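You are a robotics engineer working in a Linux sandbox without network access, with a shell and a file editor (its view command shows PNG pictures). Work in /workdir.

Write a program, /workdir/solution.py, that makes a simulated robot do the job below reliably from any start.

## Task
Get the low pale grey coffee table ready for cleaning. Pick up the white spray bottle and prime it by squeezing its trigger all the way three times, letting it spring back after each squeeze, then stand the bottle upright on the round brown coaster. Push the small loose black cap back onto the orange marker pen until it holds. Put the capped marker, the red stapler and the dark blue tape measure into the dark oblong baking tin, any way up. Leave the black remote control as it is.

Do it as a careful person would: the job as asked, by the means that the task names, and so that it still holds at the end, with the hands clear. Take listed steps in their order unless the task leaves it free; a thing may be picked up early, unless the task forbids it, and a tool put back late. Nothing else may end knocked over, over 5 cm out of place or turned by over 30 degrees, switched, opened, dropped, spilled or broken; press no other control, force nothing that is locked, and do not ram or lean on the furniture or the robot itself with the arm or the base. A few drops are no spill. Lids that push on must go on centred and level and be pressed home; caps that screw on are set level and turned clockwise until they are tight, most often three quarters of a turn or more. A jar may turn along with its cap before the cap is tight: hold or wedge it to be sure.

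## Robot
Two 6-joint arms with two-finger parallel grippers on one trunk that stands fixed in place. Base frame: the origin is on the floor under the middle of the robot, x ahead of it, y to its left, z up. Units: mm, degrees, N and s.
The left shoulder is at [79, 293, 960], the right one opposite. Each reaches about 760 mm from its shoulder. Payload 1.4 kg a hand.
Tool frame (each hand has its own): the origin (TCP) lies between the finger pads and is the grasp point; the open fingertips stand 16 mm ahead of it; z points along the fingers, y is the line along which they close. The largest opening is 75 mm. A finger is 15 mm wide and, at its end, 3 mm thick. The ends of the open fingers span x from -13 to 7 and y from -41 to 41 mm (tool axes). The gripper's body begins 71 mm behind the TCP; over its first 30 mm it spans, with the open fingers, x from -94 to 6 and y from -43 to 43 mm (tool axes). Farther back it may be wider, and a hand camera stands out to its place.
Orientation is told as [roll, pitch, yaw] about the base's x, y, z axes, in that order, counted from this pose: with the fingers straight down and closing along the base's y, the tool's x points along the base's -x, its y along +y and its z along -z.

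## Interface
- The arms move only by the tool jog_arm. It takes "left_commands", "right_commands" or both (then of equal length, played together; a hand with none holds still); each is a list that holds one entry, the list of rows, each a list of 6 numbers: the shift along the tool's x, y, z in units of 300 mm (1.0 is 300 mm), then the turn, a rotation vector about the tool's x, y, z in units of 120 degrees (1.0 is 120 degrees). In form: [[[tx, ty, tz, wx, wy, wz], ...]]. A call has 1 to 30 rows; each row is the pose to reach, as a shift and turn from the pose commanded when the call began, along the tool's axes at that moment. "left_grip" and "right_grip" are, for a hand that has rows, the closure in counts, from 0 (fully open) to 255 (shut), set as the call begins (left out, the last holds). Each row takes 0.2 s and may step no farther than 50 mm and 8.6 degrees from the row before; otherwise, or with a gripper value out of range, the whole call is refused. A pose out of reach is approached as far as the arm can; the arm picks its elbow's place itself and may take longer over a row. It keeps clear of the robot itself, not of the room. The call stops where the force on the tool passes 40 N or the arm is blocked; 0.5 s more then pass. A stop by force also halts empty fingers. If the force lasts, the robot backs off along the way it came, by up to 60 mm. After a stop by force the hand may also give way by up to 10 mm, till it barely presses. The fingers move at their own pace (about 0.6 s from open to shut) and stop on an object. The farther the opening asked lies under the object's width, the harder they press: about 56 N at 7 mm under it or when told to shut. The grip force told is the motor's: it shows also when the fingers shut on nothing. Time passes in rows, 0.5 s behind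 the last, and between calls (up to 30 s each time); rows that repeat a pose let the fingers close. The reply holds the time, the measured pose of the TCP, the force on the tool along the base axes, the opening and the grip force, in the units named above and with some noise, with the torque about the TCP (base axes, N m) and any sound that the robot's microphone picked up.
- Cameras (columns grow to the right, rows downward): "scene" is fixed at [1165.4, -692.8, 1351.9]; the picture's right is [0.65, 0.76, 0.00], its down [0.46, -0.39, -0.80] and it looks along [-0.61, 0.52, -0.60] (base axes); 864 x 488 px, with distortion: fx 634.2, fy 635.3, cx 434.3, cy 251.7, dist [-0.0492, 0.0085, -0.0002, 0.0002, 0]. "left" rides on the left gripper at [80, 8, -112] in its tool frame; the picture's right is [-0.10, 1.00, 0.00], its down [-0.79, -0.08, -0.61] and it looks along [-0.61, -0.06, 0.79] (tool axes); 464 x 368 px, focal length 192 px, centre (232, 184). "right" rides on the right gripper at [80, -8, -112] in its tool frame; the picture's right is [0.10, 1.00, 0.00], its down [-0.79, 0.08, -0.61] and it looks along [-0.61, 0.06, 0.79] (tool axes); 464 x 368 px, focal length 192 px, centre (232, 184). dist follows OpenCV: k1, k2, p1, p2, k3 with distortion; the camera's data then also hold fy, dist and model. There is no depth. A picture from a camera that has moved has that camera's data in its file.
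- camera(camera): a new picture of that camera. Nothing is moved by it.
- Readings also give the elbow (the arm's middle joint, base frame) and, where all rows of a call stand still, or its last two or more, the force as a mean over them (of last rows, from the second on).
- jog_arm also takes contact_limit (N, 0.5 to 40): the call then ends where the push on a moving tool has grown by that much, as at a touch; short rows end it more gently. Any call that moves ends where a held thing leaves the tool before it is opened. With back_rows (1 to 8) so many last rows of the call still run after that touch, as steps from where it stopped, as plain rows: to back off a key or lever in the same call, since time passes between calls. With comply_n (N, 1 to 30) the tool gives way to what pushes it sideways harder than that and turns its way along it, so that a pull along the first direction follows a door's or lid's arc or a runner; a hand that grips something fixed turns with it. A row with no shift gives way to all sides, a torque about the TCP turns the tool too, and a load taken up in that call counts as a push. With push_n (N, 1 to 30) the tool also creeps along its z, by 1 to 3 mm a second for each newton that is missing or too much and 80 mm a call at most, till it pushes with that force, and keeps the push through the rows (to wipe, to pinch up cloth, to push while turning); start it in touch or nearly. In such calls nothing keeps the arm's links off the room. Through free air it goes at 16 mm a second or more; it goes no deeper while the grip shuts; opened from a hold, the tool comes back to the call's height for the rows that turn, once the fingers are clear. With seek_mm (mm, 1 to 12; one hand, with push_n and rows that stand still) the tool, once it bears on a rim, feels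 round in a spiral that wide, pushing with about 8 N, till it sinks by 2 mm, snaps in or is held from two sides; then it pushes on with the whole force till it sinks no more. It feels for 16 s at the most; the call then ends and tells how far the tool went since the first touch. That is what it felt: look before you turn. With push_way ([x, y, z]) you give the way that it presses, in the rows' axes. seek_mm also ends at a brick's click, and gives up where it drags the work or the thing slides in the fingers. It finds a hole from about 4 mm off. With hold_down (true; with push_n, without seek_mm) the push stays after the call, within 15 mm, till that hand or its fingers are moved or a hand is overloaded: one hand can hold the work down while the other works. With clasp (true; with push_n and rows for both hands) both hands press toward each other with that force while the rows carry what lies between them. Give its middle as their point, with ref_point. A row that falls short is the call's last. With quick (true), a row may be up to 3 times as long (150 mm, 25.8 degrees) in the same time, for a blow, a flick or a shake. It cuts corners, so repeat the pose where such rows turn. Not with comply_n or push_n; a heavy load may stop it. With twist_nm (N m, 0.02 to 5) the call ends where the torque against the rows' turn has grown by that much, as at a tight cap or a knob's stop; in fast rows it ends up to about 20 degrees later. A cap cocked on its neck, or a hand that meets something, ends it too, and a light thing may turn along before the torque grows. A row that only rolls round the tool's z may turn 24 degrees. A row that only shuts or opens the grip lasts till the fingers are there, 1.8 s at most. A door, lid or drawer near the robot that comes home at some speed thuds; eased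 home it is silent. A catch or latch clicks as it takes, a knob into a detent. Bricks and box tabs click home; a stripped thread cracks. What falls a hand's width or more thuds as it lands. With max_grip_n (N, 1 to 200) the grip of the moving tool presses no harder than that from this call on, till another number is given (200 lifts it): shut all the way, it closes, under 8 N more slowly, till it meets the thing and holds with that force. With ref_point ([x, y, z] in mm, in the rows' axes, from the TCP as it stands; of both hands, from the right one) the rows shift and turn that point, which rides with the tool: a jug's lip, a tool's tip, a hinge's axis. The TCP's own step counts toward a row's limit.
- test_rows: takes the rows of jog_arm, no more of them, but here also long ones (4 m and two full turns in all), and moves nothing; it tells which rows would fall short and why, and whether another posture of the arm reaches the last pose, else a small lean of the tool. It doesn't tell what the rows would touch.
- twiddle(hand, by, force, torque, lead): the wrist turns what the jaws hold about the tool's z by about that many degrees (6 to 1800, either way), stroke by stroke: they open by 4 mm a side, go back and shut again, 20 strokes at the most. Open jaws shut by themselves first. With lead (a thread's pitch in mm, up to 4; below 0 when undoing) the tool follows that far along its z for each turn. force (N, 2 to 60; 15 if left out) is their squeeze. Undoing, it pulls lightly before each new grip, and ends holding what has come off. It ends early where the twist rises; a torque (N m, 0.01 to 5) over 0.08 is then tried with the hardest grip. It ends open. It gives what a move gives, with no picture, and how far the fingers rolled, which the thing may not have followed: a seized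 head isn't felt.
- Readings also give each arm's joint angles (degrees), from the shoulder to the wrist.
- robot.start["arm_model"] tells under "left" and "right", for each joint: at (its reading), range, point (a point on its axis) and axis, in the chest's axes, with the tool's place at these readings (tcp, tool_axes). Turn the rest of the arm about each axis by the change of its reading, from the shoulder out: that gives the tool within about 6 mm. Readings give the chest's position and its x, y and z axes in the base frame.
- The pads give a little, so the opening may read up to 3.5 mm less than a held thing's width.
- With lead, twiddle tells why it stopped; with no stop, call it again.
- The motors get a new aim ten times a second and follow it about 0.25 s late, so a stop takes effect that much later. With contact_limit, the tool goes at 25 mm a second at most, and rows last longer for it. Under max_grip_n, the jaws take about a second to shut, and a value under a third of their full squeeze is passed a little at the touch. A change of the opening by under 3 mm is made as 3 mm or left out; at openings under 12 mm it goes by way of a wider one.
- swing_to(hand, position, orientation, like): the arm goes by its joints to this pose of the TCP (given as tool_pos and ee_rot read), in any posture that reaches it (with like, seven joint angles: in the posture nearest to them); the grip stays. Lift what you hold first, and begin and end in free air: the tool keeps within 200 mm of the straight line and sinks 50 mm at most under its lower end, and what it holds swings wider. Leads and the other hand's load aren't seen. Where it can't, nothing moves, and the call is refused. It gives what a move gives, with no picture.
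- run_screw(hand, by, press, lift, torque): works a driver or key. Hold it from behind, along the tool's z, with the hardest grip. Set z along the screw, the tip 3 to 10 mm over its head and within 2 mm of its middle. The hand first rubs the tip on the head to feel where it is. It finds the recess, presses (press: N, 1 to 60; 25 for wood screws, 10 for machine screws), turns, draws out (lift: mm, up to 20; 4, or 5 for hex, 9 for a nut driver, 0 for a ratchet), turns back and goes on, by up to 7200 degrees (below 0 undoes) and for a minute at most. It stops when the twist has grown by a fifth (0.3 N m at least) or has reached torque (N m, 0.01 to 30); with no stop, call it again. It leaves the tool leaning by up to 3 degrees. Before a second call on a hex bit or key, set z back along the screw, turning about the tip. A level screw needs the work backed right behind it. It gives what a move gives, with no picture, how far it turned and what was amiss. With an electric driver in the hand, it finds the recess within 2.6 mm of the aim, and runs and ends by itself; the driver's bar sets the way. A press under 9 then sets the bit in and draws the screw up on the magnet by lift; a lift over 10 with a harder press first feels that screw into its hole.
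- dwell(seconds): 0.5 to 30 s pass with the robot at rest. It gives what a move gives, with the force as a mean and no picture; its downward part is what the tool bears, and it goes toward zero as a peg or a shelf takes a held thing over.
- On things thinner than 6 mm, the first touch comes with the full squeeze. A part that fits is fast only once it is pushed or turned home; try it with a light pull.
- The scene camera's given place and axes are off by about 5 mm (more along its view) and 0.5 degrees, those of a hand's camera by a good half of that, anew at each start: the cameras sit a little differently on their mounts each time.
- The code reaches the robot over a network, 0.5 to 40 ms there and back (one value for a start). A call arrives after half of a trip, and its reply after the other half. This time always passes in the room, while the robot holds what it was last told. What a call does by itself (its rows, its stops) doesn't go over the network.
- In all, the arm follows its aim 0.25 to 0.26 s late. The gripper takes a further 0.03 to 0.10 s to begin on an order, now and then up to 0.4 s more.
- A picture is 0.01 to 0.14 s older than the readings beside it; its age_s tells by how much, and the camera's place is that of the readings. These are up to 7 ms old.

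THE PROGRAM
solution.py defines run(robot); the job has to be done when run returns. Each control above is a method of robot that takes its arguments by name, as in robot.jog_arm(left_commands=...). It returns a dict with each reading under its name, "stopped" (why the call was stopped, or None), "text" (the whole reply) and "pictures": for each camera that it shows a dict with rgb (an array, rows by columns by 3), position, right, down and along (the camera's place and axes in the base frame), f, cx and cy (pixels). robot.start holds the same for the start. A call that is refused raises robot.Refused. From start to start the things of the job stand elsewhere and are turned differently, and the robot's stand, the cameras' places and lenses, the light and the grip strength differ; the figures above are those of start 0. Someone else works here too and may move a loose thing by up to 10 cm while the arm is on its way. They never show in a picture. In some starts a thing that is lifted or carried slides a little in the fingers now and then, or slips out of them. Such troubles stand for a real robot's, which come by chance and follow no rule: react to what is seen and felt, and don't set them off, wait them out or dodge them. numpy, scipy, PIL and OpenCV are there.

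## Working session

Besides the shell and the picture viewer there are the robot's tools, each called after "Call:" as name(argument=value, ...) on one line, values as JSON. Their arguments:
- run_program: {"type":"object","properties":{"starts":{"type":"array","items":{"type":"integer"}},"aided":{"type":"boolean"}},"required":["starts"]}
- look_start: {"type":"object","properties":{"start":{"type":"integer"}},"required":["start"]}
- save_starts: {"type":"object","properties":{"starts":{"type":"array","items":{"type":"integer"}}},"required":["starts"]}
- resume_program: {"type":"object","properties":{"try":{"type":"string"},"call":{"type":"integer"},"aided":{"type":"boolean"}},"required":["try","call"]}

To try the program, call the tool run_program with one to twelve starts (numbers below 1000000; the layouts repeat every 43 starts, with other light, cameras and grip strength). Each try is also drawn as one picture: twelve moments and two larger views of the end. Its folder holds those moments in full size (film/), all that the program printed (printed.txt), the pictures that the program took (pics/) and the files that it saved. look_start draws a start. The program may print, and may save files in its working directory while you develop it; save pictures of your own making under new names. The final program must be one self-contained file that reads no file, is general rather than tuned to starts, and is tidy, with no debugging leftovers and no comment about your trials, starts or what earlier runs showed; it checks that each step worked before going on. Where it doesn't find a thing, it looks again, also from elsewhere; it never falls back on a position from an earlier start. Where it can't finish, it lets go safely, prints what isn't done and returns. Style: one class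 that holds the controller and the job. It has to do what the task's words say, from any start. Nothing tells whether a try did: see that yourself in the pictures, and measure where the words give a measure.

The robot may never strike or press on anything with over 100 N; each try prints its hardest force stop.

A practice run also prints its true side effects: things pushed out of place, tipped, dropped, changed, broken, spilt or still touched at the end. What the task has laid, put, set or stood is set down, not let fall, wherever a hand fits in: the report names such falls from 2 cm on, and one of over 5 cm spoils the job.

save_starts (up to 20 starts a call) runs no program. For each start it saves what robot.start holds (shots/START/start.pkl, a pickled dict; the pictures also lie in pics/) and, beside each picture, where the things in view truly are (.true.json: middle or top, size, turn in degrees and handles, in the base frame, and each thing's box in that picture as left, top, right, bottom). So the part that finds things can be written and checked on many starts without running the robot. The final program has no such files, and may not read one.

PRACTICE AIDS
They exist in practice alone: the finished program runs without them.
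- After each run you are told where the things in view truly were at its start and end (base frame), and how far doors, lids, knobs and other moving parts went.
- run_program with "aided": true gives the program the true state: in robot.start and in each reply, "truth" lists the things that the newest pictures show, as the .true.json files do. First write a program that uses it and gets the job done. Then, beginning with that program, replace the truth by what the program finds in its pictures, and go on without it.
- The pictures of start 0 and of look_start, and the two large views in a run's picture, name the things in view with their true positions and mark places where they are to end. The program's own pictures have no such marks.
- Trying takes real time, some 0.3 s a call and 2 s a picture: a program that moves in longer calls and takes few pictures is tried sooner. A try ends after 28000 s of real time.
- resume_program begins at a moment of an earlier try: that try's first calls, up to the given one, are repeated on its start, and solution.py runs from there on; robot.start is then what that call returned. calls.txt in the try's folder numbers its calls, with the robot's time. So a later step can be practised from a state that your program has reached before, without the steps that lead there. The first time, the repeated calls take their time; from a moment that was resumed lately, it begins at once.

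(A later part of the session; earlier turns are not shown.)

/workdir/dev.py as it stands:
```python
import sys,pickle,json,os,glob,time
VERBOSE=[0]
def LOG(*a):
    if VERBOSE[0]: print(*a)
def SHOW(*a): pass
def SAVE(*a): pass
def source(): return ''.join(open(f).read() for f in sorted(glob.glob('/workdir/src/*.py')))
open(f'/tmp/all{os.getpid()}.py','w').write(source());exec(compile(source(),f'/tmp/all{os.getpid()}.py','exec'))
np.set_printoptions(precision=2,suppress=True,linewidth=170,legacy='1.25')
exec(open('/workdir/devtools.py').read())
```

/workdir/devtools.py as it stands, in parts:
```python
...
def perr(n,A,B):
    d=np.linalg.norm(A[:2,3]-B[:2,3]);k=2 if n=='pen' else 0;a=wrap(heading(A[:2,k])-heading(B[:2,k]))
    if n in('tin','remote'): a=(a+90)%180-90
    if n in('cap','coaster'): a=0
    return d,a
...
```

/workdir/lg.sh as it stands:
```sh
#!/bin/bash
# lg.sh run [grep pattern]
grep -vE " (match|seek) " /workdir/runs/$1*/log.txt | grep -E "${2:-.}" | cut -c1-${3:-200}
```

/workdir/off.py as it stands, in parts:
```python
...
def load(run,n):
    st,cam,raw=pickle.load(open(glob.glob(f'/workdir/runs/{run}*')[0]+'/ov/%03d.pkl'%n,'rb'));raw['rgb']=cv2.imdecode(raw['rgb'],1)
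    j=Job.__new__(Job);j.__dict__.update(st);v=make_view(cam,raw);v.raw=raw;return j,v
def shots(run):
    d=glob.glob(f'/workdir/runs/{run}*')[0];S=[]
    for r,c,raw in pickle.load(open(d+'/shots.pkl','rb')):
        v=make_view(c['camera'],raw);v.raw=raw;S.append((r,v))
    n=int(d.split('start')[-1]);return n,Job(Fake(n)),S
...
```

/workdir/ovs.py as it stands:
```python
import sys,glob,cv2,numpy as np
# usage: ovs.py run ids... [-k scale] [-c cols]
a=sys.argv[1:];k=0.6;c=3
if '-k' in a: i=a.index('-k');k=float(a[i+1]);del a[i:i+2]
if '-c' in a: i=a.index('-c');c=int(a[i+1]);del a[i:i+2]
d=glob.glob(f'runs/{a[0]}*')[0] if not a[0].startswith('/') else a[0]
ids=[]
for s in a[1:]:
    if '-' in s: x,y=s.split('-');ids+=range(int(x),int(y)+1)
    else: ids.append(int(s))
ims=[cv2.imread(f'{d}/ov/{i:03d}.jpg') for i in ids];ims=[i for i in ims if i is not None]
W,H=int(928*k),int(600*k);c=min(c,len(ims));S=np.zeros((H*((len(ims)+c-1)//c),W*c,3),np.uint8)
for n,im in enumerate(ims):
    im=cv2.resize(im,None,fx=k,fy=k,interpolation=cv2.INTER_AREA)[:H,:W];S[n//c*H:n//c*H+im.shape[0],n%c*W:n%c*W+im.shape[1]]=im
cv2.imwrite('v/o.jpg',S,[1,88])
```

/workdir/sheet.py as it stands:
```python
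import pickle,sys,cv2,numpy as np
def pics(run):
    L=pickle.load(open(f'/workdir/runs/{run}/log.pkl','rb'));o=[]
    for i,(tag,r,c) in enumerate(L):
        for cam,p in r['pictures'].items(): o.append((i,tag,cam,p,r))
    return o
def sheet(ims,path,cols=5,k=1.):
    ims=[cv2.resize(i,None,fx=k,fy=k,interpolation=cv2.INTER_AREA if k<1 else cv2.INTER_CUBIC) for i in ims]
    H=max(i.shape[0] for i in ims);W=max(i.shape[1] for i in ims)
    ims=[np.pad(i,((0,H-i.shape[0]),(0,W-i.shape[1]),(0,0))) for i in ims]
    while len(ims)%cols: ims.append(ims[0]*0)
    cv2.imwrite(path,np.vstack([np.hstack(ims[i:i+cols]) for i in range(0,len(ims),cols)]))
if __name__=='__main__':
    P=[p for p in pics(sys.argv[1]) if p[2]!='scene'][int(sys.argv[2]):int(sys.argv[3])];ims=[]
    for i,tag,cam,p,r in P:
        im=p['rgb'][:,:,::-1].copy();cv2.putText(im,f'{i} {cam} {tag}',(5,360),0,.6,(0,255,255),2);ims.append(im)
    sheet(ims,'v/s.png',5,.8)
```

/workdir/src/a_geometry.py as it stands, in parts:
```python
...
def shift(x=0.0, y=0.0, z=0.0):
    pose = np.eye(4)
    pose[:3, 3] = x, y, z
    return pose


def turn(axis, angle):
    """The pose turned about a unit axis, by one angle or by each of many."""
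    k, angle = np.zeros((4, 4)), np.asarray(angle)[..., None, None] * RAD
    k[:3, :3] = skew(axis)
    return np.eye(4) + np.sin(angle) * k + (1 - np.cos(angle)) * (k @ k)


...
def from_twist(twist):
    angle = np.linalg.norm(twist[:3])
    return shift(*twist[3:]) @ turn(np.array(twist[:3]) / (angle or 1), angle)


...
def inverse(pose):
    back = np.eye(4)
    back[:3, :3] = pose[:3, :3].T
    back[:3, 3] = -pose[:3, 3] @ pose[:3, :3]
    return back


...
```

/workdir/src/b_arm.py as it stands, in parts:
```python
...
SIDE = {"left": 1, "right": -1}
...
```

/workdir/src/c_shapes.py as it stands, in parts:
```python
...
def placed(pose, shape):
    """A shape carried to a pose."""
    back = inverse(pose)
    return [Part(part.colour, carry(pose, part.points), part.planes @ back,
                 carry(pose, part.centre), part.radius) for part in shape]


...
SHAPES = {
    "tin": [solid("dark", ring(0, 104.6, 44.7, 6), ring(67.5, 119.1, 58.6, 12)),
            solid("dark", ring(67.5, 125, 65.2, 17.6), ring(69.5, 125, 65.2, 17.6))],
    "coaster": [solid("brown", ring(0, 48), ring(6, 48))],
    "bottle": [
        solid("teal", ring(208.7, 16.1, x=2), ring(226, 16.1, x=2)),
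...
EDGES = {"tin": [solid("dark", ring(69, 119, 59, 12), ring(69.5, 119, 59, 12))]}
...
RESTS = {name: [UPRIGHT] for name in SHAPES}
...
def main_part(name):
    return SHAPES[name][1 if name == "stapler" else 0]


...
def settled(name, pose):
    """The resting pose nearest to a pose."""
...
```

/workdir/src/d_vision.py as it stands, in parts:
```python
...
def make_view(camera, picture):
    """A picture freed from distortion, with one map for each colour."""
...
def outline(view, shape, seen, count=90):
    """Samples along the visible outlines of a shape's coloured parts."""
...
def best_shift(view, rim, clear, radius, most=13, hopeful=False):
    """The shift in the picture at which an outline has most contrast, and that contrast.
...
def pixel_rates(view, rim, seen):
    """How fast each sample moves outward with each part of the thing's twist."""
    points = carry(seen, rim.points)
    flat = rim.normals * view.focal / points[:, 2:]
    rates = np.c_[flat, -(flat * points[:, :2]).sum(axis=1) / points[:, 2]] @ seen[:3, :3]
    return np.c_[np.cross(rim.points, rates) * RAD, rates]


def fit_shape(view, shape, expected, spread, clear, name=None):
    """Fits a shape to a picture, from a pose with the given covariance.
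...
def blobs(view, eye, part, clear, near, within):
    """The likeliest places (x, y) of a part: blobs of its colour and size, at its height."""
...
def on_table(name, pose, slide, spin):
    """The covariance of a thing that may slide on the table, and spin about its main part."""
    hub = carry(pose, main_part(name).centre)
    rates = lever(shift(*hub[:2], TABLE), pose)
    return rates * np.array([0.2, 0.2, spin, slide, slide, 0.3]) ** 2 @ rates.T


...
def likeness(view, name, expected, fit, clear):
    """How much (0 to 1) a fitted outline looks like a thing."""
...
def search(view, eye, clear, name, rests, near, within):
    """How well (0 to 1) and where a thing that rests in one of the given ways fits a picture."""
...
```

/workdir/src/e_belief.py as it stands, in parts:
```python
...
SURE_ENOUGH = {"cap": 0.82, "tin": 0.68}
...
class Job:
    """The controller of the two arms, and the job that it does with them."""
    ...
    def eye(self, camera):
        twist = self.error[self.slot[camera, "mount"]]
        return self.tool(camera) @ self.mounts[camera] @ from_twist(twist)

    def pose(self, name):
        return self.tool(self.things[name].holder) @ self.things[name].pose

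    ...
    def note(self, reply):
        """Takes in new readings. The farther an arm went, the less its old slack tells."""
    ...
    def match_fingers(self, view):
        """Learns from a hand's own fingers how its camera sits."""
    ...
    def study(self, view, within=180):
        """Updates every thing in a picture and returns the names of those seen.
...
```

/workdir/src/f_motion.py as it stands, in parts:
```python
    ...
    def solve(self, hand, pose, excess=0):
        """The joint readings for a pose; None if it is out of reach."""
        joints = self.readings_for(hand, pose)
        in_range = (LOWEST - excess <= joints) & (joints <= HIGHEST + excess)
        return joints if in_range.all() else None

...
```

```bash
cd /workdir; ./lg.sh 038_start57 "TROUBLE|CHECK|ready|relay|corners|take|lay|STOP|pivot" 230 | tail -90
```

```text
  33.8 CHECKPOINT primebottle call 41
  33.8 ready bottle 5.67
  76.2 take bottle right off [ 0.11  0.08 -0.23  0.23 -0.24  1.14] grip [  0. 118.   0. -14.   0. 256.]
 123.8 CHECKPOINT standbottle call 97
 136.0 lay bottle right off [ 0.01 -0.02 -0.01  0.66  0.29  1.09]
 141.4 CHECKPOINT cappen call 115
 141.4 ready pen inf
 159.1 take pen right off [-0.1  -0.41  0.07 -0.22  0.2   1.11] grip [  0.  51.   0. -12.   0. -10.]
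 162.4 relay pen 8.66
 172.6 lay pen right off [ 0.08  0.04 -0.24  0.84 -0.07  4.29]
 177.2 ready pen 1.54
 177.2 ready cap 0.22
 177.2 ready pen 1.54
 190.9 TROUBLE the pen has been moved [('cap_pen', 2225), ('fetch_pen_and_cap', 2022), ('fetch', 1837), ('take', 1718), ('grasp', 1697), ('confirm', 1659)]
 190.9 ready pen inf
 210.9 take pen left off [-0.17  0.14 -0.02 -0.01 -0.34 -0.33] grip [  0. 100.   0. -12.   0.  20.]
 213.9 relay pen 1.13
 232.0 lay pen left off [-0.1  -0.29 -0.03 -1.47  0.21  4.85]
 236.4 ready pen 0.35
 236.4 ready cap 0.22
 236.4 ready pen 0.35
 249.2 take pen left off [ 0.27 -0.08 -0.08  0.11 -1.05 -0.41] grip [-127.    0. -127.  -11.    0.  -35.]
 252.5 ready cap 0.22
 265.2 take cap right off [-0.11  0.02 -0.05 -0.26  1.24 -0.05] grip [-116.  116.   21.    0.    0.   10.]
 282.2 CHECKPOINT faced call 231
 314.1 CHECKPOINT putmarker call 266
 330.1 corners [[3.4, 1.8, 2.4], [4.6, 1.8, 2.4], [4.7, 1.9, 1.7], [4.7, 1.9, 1.7]]
 346.6 TROUBLE the tin has moved [('<lambda>', 2382), ('stow', 2311), ('lay', 1742)]
 354.5 corners [[3.2, 1.8, 2.4], [4.3, 1.8, 2.4], [4.7, 1.9, 1.7], [4.7, 1.9, 1.7]]
 361.4 TROUBLE the tin has moved [('<lambda>', 2382), ('stow', 2311), ('lay', 1742)]
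 369.1 corners [[3.5, 1.8, 2.4], [4.6, 1.8, 2.4], [4.7, 1.9, 1.7], [4.7, 1.9, 1.7]]
 376.2 TROUBLE the tin has moved [('<lambda>', 2382), ('stow', 2311), ('lay', 1742)]
 384.0 corners [[3.7, 1.8, 2.4], [4.6, 1.8, 2.4], [4.7, 1.9, 1.7], [4.7, 1.9, 1.7]]
 391.2 TROUBLE the tin has moved [('<lambda>', 2382), ('stow', 2311), ('lay', 1742)]
 398.8 corners [[3.7, 1.8, 2.4], [4.6, 1.8, 2.4], [4.7, 1.9, 1.7], [4.7, 1.9, 1.7]]
 405.2 TROUBLE the tin has moved [('<lambda>', 2382), ('stow', 2311), ('lay', 1742)]
 412.7 corners [[3.6, 1.8, 2.4], [4.6, 1.8, 2.4], [4.7, 1.9, 1.7], [4.7, 1.9, 1.7]]
 419.3 TROUBLE the tin has moved [('<lambda>', 2382), ('stow', 2311), ('lay', 1742)]
 426.8 corners [[3.6, 1.8, 2.4], [4.6, 1.8, 2.4], [4.7, 1.9, 1.7], [4.7, 1.9, 1.7]]
 433.3 TROUBLE the tin has moved [('<lambda>', 2382), ('stow', 2311), ('lay', 1742)]
 440.9 corners [[3.7, 1.8, 2.4], [4.6, 1.8, 2.4], [4.7, 1.9, 1.7], [4.7, 1.9, 1.7]]
 447.2 TROUBLE the tin has moved [('<lambda>', 2382), ('stow', 2311), ('lay', 1742)]
 454.7 corners [[3.7, 1.8, 2.4], [4.6, 1.8, 2.4], [4.7, 1.9, 1.7], [4.7, 1.9, 1.7]]
 461.6 TROUBLE the tin has moved [('<lambda>', 2382), ('stow', 2311), ('lay', 1742)]
 470.8 corners [[3.8, 1.8, 2.4], [4.6, 1.8, 2.4], [4.7, 1.9, 1.7], [4.7, 1.9, 1.7]]
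 479.2 TROUBLE the tin has moved [('<lambda>', 2382), ('stow', 2311), ('lay', 1742)]
 490.7 lay marker left off [-1.06  1.05 -0.38  2.07 -1.1  -4.93]
 495.1 CHECKPOINT putstapler call 446
 507.9 corners [[1.7, 1.8, 2.4], [1.6, 1.8, 2.4], [1.7, 1.9, 1.7], [1.7, 1.9, 1.7]]
 507.9 ready stapler 1.85
 524.7 take stapler right off [ 0.08  0.07  0.    1.04 -0.83  0.01] grip [-180.    0.    0.    0.    0.   44.]
 539.0 lay stapler right off [ 0.36  0.88 -0.63 -0.24  1.89 -5.82]
 543.4 CHECKPOINT puttape call 489
 549.1 corners [[inf, inf], [inf, inf], [inf, 1.7], [inf, 1.7]]
 549.1 ready tape 2.43
 562.4 take tape right off [-0.02 -0.18 -0.02  0.44  0.2   1.11] grip [-177.    0.   31.    0.    0.   44.]
 571.0 pivot tape 0 (62.559637311072336, 90.00000000000001)
 576.5 lay tape right off [ 0.04  0.1   0.43 -0.47 -0.74 -2.37]
 580.9 CHECKPOINT leavebottle call 525
```

View /workdir/runs/038_start57/film.png

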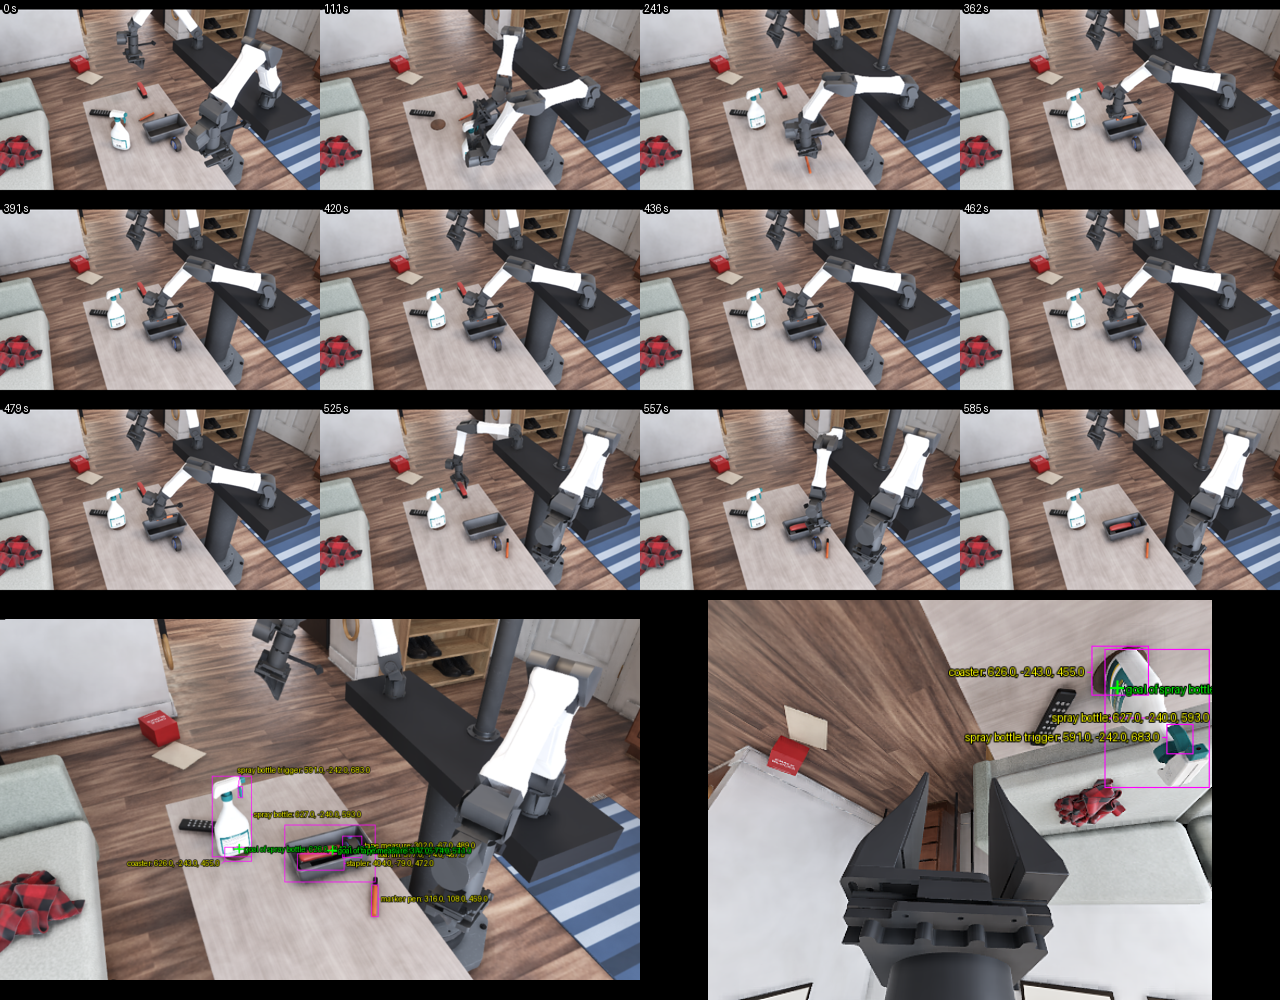

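```bash
cd /workdir && awk '$1>=314 && $1<=377' runs/038_start57/log.txt | grep -E "tin|marker|PIC|TROUBLE|glide" | cut -c1-150 | head -90
```

```text
 314.1 glide right 2.6 0.5
 314.1 match right tin (0.68, 0.29, 3.2)
 314.1 match right marker (0.79, 0.66, 2.8)
 314.1 match right tin (0.33, 0.3, 0.1)
 314.1 PIC 95 right
 314.1 CHECKPOINT putmarker call 266
 316.3 match scene tin (0.09, 1.0, 0.0)
 316.3 match scene marker (1.0, 0.51, 0.9)
 316.3 match scene tin (0.09, 1.0, 0.0)
 316.3 seek scene tin 0.53 (array([389., -54., 452.]), -1)
 316.3 seek scene tin 0.53 (array([389., -54., 452.]), -1)
 316.3 PIC 96 scene
 323.0 match right tin (0.58, 0.63, 2.2)
 323.0 match right marker None
 323.0 match right tin (0.3, 0.61, 0.1)
 323.0 match right marker None
 323.0 seek right tin 0.53 (array([401., -94., 452.]), 176)
 323.0 seek right tin 0.53 (array([401., -94., 452.]), 176)
 323.0 PIC 97 right
 326.6 match right tin (0.33, 0.81, 0.9)
 326.6 match right marker None
 326.6 seek right tin 0.67 (array([390., -93., 452.]), -3)
 326.6 seek right tin 0.67 (array([390., -93., 452.]), -3)
 326.6 PIC 98 right
 330.1 match right tin (0.9, 0.97, 11.2)
 330.1 match right marker (0.03, 0.38, 0.0)
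 330.1 match right marker (0.03, 0.38, 0.0)
 330.1 PIC 99 right
 346.6 match scene tin (0.15, 0.7, 0.0)
 346.6 match scene marker (0.94, 0.55, 0.4)
 346.6 match scene tin (0.15, 0.7, 0.0)
 346.6 seek scene tin 0.45 (array([392., -63., 452.]), 17)
 346.6 match left tin (0.05, 0.48, 0.5)
 346.6 match left marker (0.76, 0.54, 4.0)
 346.6 match left tin (0.01, 0.46, 0.0)
 346.6 seek left tin 0 None
 346.6 PIC 100 scene
 346.6 PIC 101 left
 346.6 match scene tin (0.13, 0.7, 0.0)
 346.6 match scene marker (0.9, 0.59, 0.1)
 346.6 match scene tin (0.13, 0.7, 0.0)
 346.6 seek scene tin 0.46 (array([391., -63., 452.]), 17)
 346.6 PIC 102 scene
 346.6 TROUBLE the tin has moved [('<lambda>', 2382), ('stow', 2311), ('lay', 1742)]
 346.6 match scene tin (0.13, 0.7, 0.0)
 346.6 match scene marker (0.9, 0.59, 0.0)
 346.6 match scene tin (0.13, 0.7, 0.0)
 346.6 seek scene tin 0.46 (array([391., -63., 452.]), 16)
 346.6 PIC 103 scene
 349.4 match scene tin (0.14, 0.7, 0.0)
 349.4 match scene marker (0.89, 0.56, 0.6)
 349.4 match scene tin (0.14, 0.7, 0.0)
 349.4 seek scene tin 0.44 (array([415., -62., 452.]), 157)
 349.4 seek scene tin 0.44 (array([415., -62., 452.]), 157)
 349.4 PIC 104 scene
 354.5 match right tin (0.92, 0.84, 9.2)
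 354.5 match right marker (0.61, 0.71, 0.9)
 354.5 match right marker (0.61, 0.71, 0.9)
 354.5 PIC 105 right
 361.4 match scene tin (0.13, 0.72, 0.0)
 361.4 match scene marker (0.96, 0.58, 0.4)
 361.4 match scene tin (0.17, 0.72, 0.0)
 361.4 seek scene tin 0.44 (array([411., -48., 452.]), 167)
 361.4 match left tin (0.01, 0.44, 0.0)
 361.4 match left marker (0.76, 0.56, 2.5)
 361.4 match left tin (0.01, 0.43, 0.0)
 361.4 seek left tin 0 None
 361.4 PIC 106 scene
 361.4 PIC 107 left
 361.4 match scene tin (0.13, 0.72, 0.0)
 361.4 match scene marker (0.97, 0.58, 0.1)
 361.4 match scene tin (0.14, 0.72, 0.0)
 361.4 seek scene tin 0.45 (array([411., -52., 452.]), 166)
 361.4 PIC 108 scene
 361.4 TROUBLE the tin has moved [('<lambda>', 2382), ('stow', 2311), ('lay', 1742)]
 361.4 match scene tin (0.14, 0.72, 0.0)
 361.4 match scene marker (0.97, 0.56, 0.1)
 361.4 match scene tin (0.13, 0.72, 0.0)
 361.4 seek scene tin 0.44 (array([392., -57., 452.]), 17)
 361.4 PIC 109 scene
 364.1 match scene tin (0.14, 0.72, 0.0)
 364.1 match scene marker (0.98, 0.56, 0.0)
 364.1 match scene tin (0.13, 0.72, 0.0)
 364.1 seek scene tin 0.46 (array([393., -61., 452.]), 9)
 364.1 seek scene tin 0.46 (array([393., -61., 452.]), 9)
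 364.1 PIC 110 scene
 369.1 match right tin (0.91, 0.83, 6.0)
 369.1 match right marker (0.73, 0.72, 1.0)
 369.1 PIC 111 right
 376.2 match scene tin (0.14, 0.72, 0.0)
```

```bash
cd /workdir && grep -E "match scene tin" runs/038_start57/log.txt | awk '{print $1,$5,$6}' | uniq | tr '\n' ' ' | cut -c1-1500; echo; python ovs.py 038_start57 96 97 98 99 100 101 105 106 107 -k 0.72 -c 3
```

```text
9.9 (0.35, 1.0, 9.9 (0.75, 1.0, 9.9 (0.76, 0.97, 9.9 (0.77, 1.0, 9.9 (0.77, 0.97, 9.9 (0.75, 1.0, 9.9 (0.78, 0.96, 9.9 (0.22, 1.0, 9.9 (0.76, 1.0, 9.9 (0.74, 1.0, 9.9 (0.78, 0.96, 86.6 (0.97, 0.33, 92.6 None  128.1 (1.0, 0.31, 132.6 (0.69, 0.97, 169.3 (0.88, 0.47, 190.9 (0.29, 0.37, 190.9 (0.28, 0.37, 228.7 (0.34, 0.23, 228.7 (0.28, 0.24, 275.6 (0.11, 1.0, 282.2 (0.11, 1.0, 282.2 (0.1, 1.0, 285.5 (0.08, 1.0, 285.5 (0.09, 1.0, 287.7 (0.09, 1.0, 316.3 (0.09, 1.0, 346.6 (0.15, 0.7, 346.6 (0.13, 0.7, 349.4 (0.14, 0.7, 361.4 (0.13, 0.72, 361.4 (0.17, 0.72, 361.4 (0.13, 0.72, 361.4 (0.14, 0.72, 361.4 (0.13, 0.72, 364.1 (0.14, 0.72, 364.1 (0.13, 0.72, 376.2 (0.14, 0.72, 376.2 (0.14, 0.74, 376.2 (0.14, 0.73, 379.0 (0.14, 0.74, 379.0 (0.15, 0.73, 391.2 (0.14, 0.71, 391.2 (0.14, 0.72, 391.2 (0.14, 0.7, 391.2 (0.16, 0.7, 391.2 (0.14, 0.7, 391.2 (0.13, 0.7, 393.9 (0.14, 0.7, 405.2 (0.15, 0.69, 405.2 (0.16, 0.7, 405.2 (0.14, 0.7, 405.2 (0.16, 0.7, 405.2 (0.18, 0.7, 407.8 (0.12, 0.68, 407.8 (0.13, 0.7, 419.3 (0.17, 0.71, 419.3 (0.18, 0.7, 419.3 (0.16, 0.69, 419.3 (0.15, 0.69, 419.3 (0.14, 0.7, 421.8 (0.14, 0.72, 433.3 (0.16, 0.7, 433.3 (0.17, 0.72, 433.3 (0.13, 0.71, 433.3 (0.16, 0.7, 433.3 (0.14, 0.7, 436.1 (0.14, 0.7, 447.2 (0.16, 0.7, 447.2 (0.18, 0.7, 447.2 (0.16, 0.7, 447.2 (0.14, 0.7, 449.8 (0.13, 0.7, 449.8 (0.16, 0.7, 461.6 (0.15, 0.7, 461.6 (0.15, 0.69, 461.6 (0.13, 0.69, 461.6 (0.16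, 0.69, 464.3 (0.15, 0.7, 464.3 (0.16, 0.7, 479.2 (0.14, 0.7, 479.2 (0.13, 0.7, 486.9 (0.09, 0.7, 4
```

View /workdir/v/o.jpg

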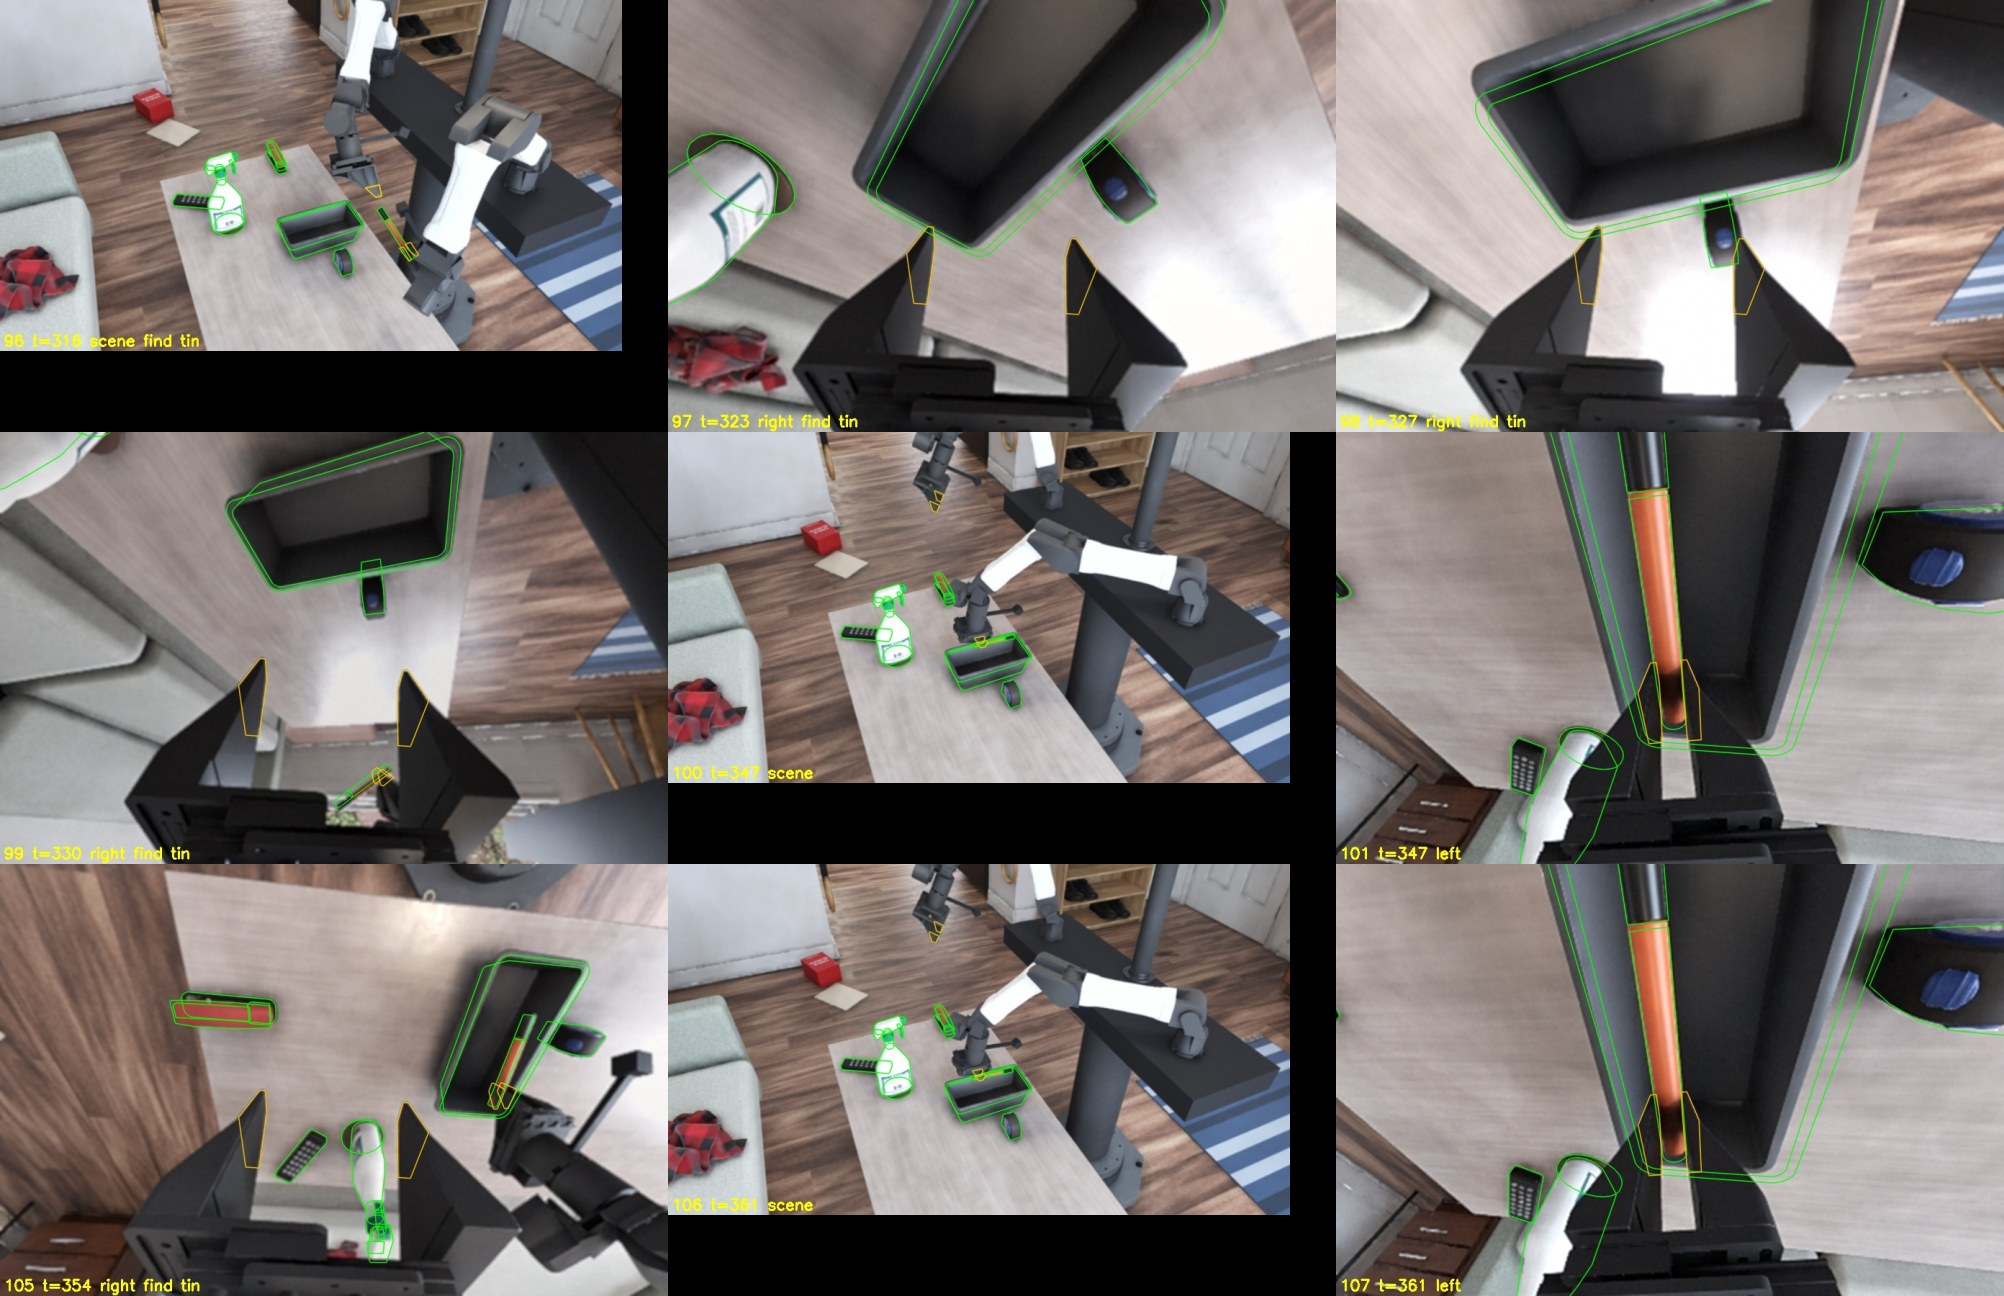

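```bash
cd /workdir && awk '$1>=160 && $1<=232' runs/038_start57/log.txt | grep -E " tin| pen|PIC|TROUBLE|glide" | grep -v None | cut -c1-110 | uniq | head -70; cat t_lost.py
```

```text
 162.4 glide right 3.0 0.6
 162.4 match right pen (0.89, 0.6, 0.3)
 162.4 PIC 63 right
 162.4 relay pen 8.66
 169.3 match scene tin (0.88, 0.47, 0.2)
 169.3 match scene pen (1.0, 0.35, 0.6)
 169.3 PIC 64 scene
 169.3 PIC 65 right
 170.9 glide right 1.2 0.0
 172.6 lay pen right off [ 0.08  0.04 -0.24  0.84 -0.07  4.29]
 177.2 glide right 10.1 0.8
 177.2 PIC 66 right
 177.2 ready pen 1.54
 187.8 match left tin (0.96, 0.42, 0.8)
 187.8 match left pen (0.95, 1.0, 8.2)
 187.8 PIC 67 left
 190.9 match left tin (0.96, 0.41, 0.3)
 190.9 match left pen (0.94, 1.0, 0.1)
 190.9 PIC 68 left
 190.9 TROUBLE the pen has been moved [('cap_pen', 2225), ('fetch_pen_and_cap', 2022), ('fetch', 1837), ('take
 190.9 match scene tin (0.29, 0.37, 0.0)
 190.9 match scene pen (0.74, 0.24, 1.3)
 190.9 match scene tin (0.28, 0.37, 0.0)
 190.9 match scene pen (0.74, 0.24, 1.1)
 190.9 PIC 69 scene
 190.9 ready pen inf
 204.4 match left pen (1.0, 1.0, 0.4)
 204.4 PIC 70 left
 206.3 glide left 0.8 0.2
 206.3 match left pen (1.0, 0.98, 2.6)
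 206.3 PIC 71 left
 208.0 glide left 1.9 0.4
 209.1 glide left 0.3 0.4
 210.9 take pen left off [-0.17  0.14 -0.02 -0.01 -0.34 -0.33] grip [  0. 100.   0. -12.   0.  20.]
 213.9 glide left 2.4 0.5
 213.9 match left pen (0.98, 0.67, 0.7)
 213.9 PIC 72 left
 213.9 relay pen 1.13
 228.7 match scene tin (0.34, 0.23, 0.1)
 228.7 match scene pen (0.78, 0.57, 0.5)
 228.7 match scene tin (0.28, 0.24, 0.0)
 228.7 match left pen (1.0, 0.67, 0.0)
 228.7 PIC 73 scene
 228.7 PIC 74 left
 230.3 glide left 1.3 0.3
 232.0 lay pen left off [-0.1  -0.29 -0.03 -1.47  0.21  4.85]
import glob,re,numpy as np,collections
C=collections.Counter();old=collections.Counter()
for d in sorted(glob.glob('runs/030*')+glob.glob('runs/028*')):
    t0=None
    for l in open(d+'/log.txt'):
        if 'CHECKPOINT prime' in l: t0=1
        m=re.search(r'match (\w+) (\w+) \(([\d.]+), ([\d.]+), ([-\d.]+)\)',l)
        if m and t0:
            c,n,q,s,u=m.groups();q,s,u=map(float,(q,s,u))
            o=s>0.6 and (q<0.45 or u>20);w=q<0.45*np.clip((s-0.15)/0.45,0,1)
            k='scene' if c=='scene' else 'hand'
            if o: old[k,n]+=1
            elif w: C[k,n,d[5:]]+=1
print(old);print(C)
```

```bash
cd /workdir && python ovs.py 038_start57 64 65 66 67 68 69 -k 0.72 -c 3; grep -n -A3 "^ *1[23][0-9] " runs/038_start57/calls.txt | head -0; sed -n '128,150p' runs/038_start57/calls.txt | cut -c1-130
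```

```text
128 160.4 s test_rows
129 162.4 s jog_arm
130 162.4 s camera
131 162.8 s test_rows
132 169.3 s jog_arm
133 169.3 s camera
134 169.4 s camera
135 169.5 s test_rows
136 170.9 s jog_arm
137 170.9 s test_rows
138 172.6 s jog_arm
139 173.5 s jog_arm
140 174.7 s jog_arm
141 174.7 s test_rows
142 177.2 s jog_arm
143 177.2 s camera
144 177.5 s test_rows
145 182.0 s jog_arm
146 183.2 s jog_arm
147 183.3 s test_rows
148 187.8 s jog_arm
149 187.8 s camera
150 190.9 s dwell
```

View /workdir/v/o.jpg

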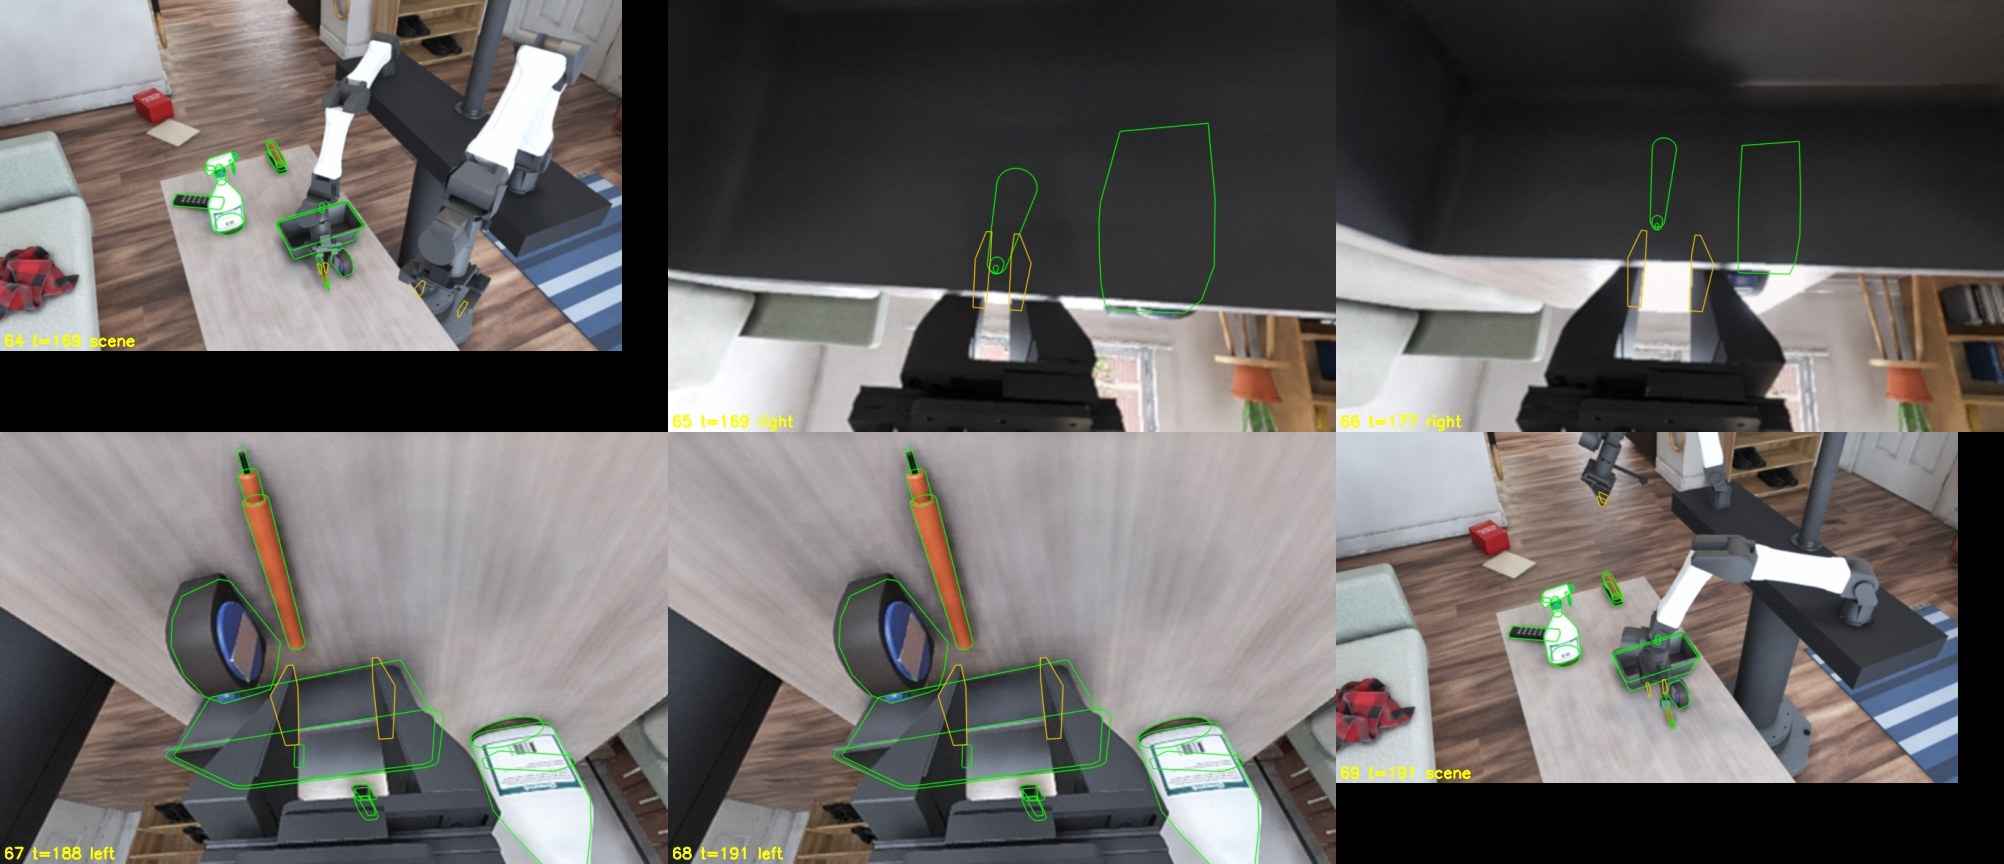

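```bash
cd /workdir && for n in 46 48 50 51 57 58 59 60 61 62 63; do [ -d shots/$n ] || echo -n "$n "; done; cat > t_prep.py <<'E'
from off import *
from multiprocessing import Pool
def one(d):
    j=Job.__new__(Job);j.__dict__.update(pickle.load(open(d+'/primebottle.state','rb')))
    S=[]
    for r,c,raw in pickle.load(open(d+'/shots.pkl','rb')):
        S.append((r,make_view(c['camera'],raw)))
    out=[]
    for r,v in S:
        j.note(r)
        if v.camera in SIDE: j.match_fingers(v)
        j.study(v,0)
        sight=j.sight(v,'tin');T=j.pose('tin')
        f=fit_shape(v,SHAPES['tin'],inverse(sight[1])@T,np.diag([1,1,1,16,16,16.]),sight[2],'tin')
        out.append((d[5:],v.camera,sight,T,f and (f.quality,f.shown)))
    return out
ds=[d[:-18] for d in sorted(glob.glob('runs/03[568]*/primebottle.state'))]
with Pool(2) as p: R=sum(p.map(one,ds),[])
for r in R: r[2][0].maps=r[2][0].maps.astype(np.float16)
pickle.dump(R,open('/tmp/tin.pkl','wb'));print(len(R))
E
OMP_NUM_THREADS=1 timeout 400 python t_prep.py; cat > t_tin.py <<'E'
from off import *
from multiprocessing import Pool
R=pickle.load(open('/tmp/tin.pkl','rb'))
def one(i):
    d,cam,sight,T,f=R[i];sight[0].maps=sight[0].maps.astype(np.float32)
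    o=[]
    for near,within in ((T[:2,3]+[50,-40],180),(0,np.inf)):
        s,p=search(*sight,'tin',RESTS['tin'][:1],near,within)
        e=perr('tin',p,T) if p is not None else (999,0)
        o+=[s,e[0]<14 and abs(e[1])<5]
    return (cam=='scene',f[1] if f else 0,f[0] if f else 0,*o)
with Pool(2) as p: A=np.array(p.map(one,range(len(R))),float)
for nm,m in (('scene',A[:,0]==1),('hand',A[:,0]==0)):
    v=m&(A[:,1]>0.6)
    print(nm,m.sum(),'shown',v.sum(),'true quality',np.percentile(A[v,2],[5,25,50]))
    for k,t in ((3,'near'),(5,'all')):
        ok=A[:,k+1]==1
        print('  ',t,'right',(v&ok).sum(),'scores',np.percentile(A[v&ok,k],[0,10,25,50]),'wrong top',np.sort(A[m&~ok,k])[::-1][:7], 'accepted',(v&ok&(A[:,k]>=SURE_ENOUGH['tin'])).sum())
E
OMP_NUM_THREADS=1 timeout 170 python t_tin.py
```

```text
46 48 50 51 57 58 59 60 61 62 63 261
scene 29 shown 28 true quality [0.73 0.88 0.92]
   near right 18 scores [0.62 0.67 0.72 0.81] wrong top [0.58 0.56 0.56 0.52 0.52 0.5  0.49] accepted 15
   all right 17 scores [0.62 0.67 0.78 0.81] wrong top [0.58 0.56 0.56 0.52 0.52 0.5  0.49] accepted 15
hand 232 shown 177 true quality [0.83 0.91 0.97]
   near right 120 scores [0.6  0.75 0.8  0.85] wrong top [0.81 0.78 0.71 0.7  0.69 0.67 0.66] accepted 114
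   all right 117 scores [0.6  0.75 0.8  0.85] wrong top [0.81 0.74 0.71 0.7  0.7  0.69 0.68] accepted 111
```

```bash
cd /workdir && cat > t_tin.py <<'E'
from off import *
from multiprocessing import Pool
R=pickle.load(open('/tmp/tin.pkl','rb'))
def search2(view, eye, clear, name, rests, near, within, step, edges, rounds, slide, steps):
    shape, back, guesses = SHAPES[name], inverse(eye), []
    for rest in rests:
        main = placed(rest, [main_part(name)])[0]
        for place in blobs(view, eye, main, clear, near, within)[:3]:
            for yaw in np.arange(0, 180, step):
                pose = shift(*place) @ turn(Z, yaw) @ shift(*-main.centre[:2]) @ rest
                rim = outline(view, EDGES[name] if edges else shape, back @ pose, 40)
                if len(rim.points) >= 12:
                    rates = pixel_rates(view, rim, back @ pose)
                    radius = 2 + 0.3 * np.ptp(rim.pixels, axis=0).max() / (1 + (name == "bottle"))
                    moved, contrast = best_shift(view, rim, clear, radius, steps)
                    spread = on_table(name, pose, 100, 0.1)
                    twist = spread @ np.linalg.solve(np.eye(6) + rates.T @ rates @ spread,
                                                     rates.T @ rim.normals @ moved)
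                    guesses.append((contrast, pose @ from_twist(twist)))
    found = [(0, None)]
    for _, pose in sorted(guesses, key=lambda guess: -guess[0])[:8]:
      for r in range(rounds):
        spread = on_table(name, pose, slide, 8) + np.diag([1, 1, 1, 4, 4, 4])
        fit = fit_shape(view, shape, back @ pose, spread, clear, name)
        if not fit: break
        score = likeness(view, name, back @ pose, fit, clear)
        pose = settled(name, pose @ from_twist(fit.twist))
        if fit.shown > 0.5: found.append((score, pose, fit.quality))
    return max(found, key=lambda entry: entry[0])
def one(a):
    i,var=a
    d,cam,sight,T,f=R[i];sight[0].maps=sight[0].maps.astype(np.float32)
    s,p,*q=search2(*sight,'tin',RESTS['tin'][:1],0,np.inf,*var)
    e=perr('tin',p,T) if p is not None else (999,0)
    return (cam=='scene',f[1] if f else 0,s,e[0]<14 and abs(e[1])<5,q[0] if q else 0,e[0])
with Pool(2) as p:
  for var in [(15,0,1,6,5),(15,0,2,6,5),(15,0,2,14,5),(15,0,1,6,13),(10,0,2,10,13),(10,1,2,10,13)]:
    t=time.time();A=np.array(p.map(one,[(i,var) for i in range(len(R))]),float);ok=A[:,3]==1
    print(var,'%.0fs'%(time.time()-t))
    for nm,m in (('scene',A[:,0]==1),('hand',A[:,0]==0)):
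        v=m&(A[:,1]>0.6);w=np.argsort(-A[:,2]*(m&~ok))[:5]
        print('  ',nm,v.sum(),'right',(v&ok).sum(),np.percentile(A[v&ok,2],[0,10,25,50]),'accepted',(v&ok&(A[:,2]>=0.68)).sum(),'wrong',[(round(A[i,2],2),round(A[i,4],2),round(A[i,5])) for i in w],flush=True)
E
OMP_NUM_THREADS=1 timeout 560 python t_tin.py
```

```text
(15, 0, 1, 6, 5) 11s
   scene 28 right 17 [0.62 0.67 0.78 0.81] accepted 15 wrong [(0.58, 0.61, 47), (0.56, 0.31, 13), (0.56, 0.31, 15), (0.52, 0.29, 346), (0.52, 0.21, 33)]
   hand 177 right 117 [0.6  0.75 0.8  0.85] accepted 111 wrong [(0.81, 0.75, 22), (0.74, 0.87, 546), (0.74, 0.97, 585), (0.71, 0.66, 33), (0.7, 0.65, 35)]
(15, 0, 2, 6, 5) 14s
   scene 28 right 19 [0.57 0.64 0.79 0.82] accepted 16 wrong [(0.58, 0.61, 47), (0.56, 0.31, 13), (0.53, 0.23, 33), (0.53, 0.31, 346), (0.51, 0.43, 57)]
   hand 177 right 124 [0.6  0.74 0.8  0.86] accepted 116 wrong [(0.82, 0.78, 22), (0.76, 0.91, 544), (0.74, 0.97, 582), (0.72, 0.67, 34), (0.71, 0.66, 33)]
```

```bash
cd /workdir; free -m | head -2; ls -la /tmp/tin.pkl; pkill -f t_tin.py; python - <<'E'
s=open('t_tin.py').read()
s=s.replace("d,cam,sight,T,f=R[i];sight[0].maps=sight[0].maps.astype(np.float32)","d,cam,sight,T,f=R[i];sight=(SimpleNamespace(**vars(sight[0])),*sight[1:]);sight[0].maps=sight[0].maps.astype(np.float32)")
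s=s.replace("[(15,0,1,6,5),(15,0,2,6,5),(15,0,2,14,5),","[(15,0,2,14,5),")
open('t_tin.py','w').write(s)
E
OMP_NUM_THREADS=1 timeout 130 python t_tin.py
```

```text
               total        used        free      shared  buff/cache   available
Mem:            3984         297        3772          13          77        3686
-rw-r--r-- 1 agent agent 1503654638 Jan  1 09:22 /tmp/tin.pkl
(15, 0, 2, 14, 5) 16s
   scene 28 right 22 [0.52 0.64 0.75 0.81] accepted 19 wrong [(0.63, 0.62, 29), (0.5, 0.41, 58), (0.5, 0.46, 63), (0.49, 0.5, 653), (0.48, 0.48, 521)]
   hand 177 right 131 [0.49 0.71 0.79 0.85] accepted 120 wrong [(0.82, 0.8, 21), (0.8, 0.74, 23), (0.76, 0.91, 542), (0.75, 0.92, 33), (0.74, 0.97, 581)]
(15, 0, 1, 6, 13) 10s
   scene 28 right 18 [0.63 0.7  0.78 0.82] accepted 16 wrong [(0.61, 0.36, 13), (0.56, 0.59, 49), (0.56, 0.31, 15), (0.52, 0.21, 33), (0.5, 0.48, 21)]
   hand 177 right 119 [0.6  0.74 0.8  0.85] accepted 111 wrong [(0.8, 0.74, 23), (0.74, 0.87, 546), (0.74, 0.97, 585), (0.72, 0.67, 34), (0.71, 0.66, 33)]
(10, 0, 2, 10, 13) 18s
   scene 28 right 22 [0.56 0.64 0.75 0.81] accepted 19 wrong [(0.64, 0.63, 31), (0.54, 0.53, 497), (0.52, 0.44, 57), (0.49, 0.44, 60), (0.48, 0.48, 650)]
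   hand 177 right 137 [0.47 0.7  0.79 0.85] accepted 125 wrong [(0.82, 0.79, 21), (0.8, 0.74, 23), (0.76, 0.9, 547), (0.74, 0.97, 580), (0.71, 0.95, 429)]
(10, 1, 2, 10, 13) 17s
   scene 28 right 23 [0.58 0.67 0.72 0.81] accepted 20 wrong [(0.52, 0.49, 494), (0.5, 0.48, 646), (0.5, 0.43, 63), (0.5, 0.41, 59), (0.4, 0.28, 51)]
   hand 177 right 133 [0.58 0.72 0.79 0.85] accepted 125 wrong [(0.82, 0.8, 22), (0.76, 0.91, 541), (0.76, 0.68, 37), (0.75, 0.92, 32), (0.74, 0.97, 577)]
```

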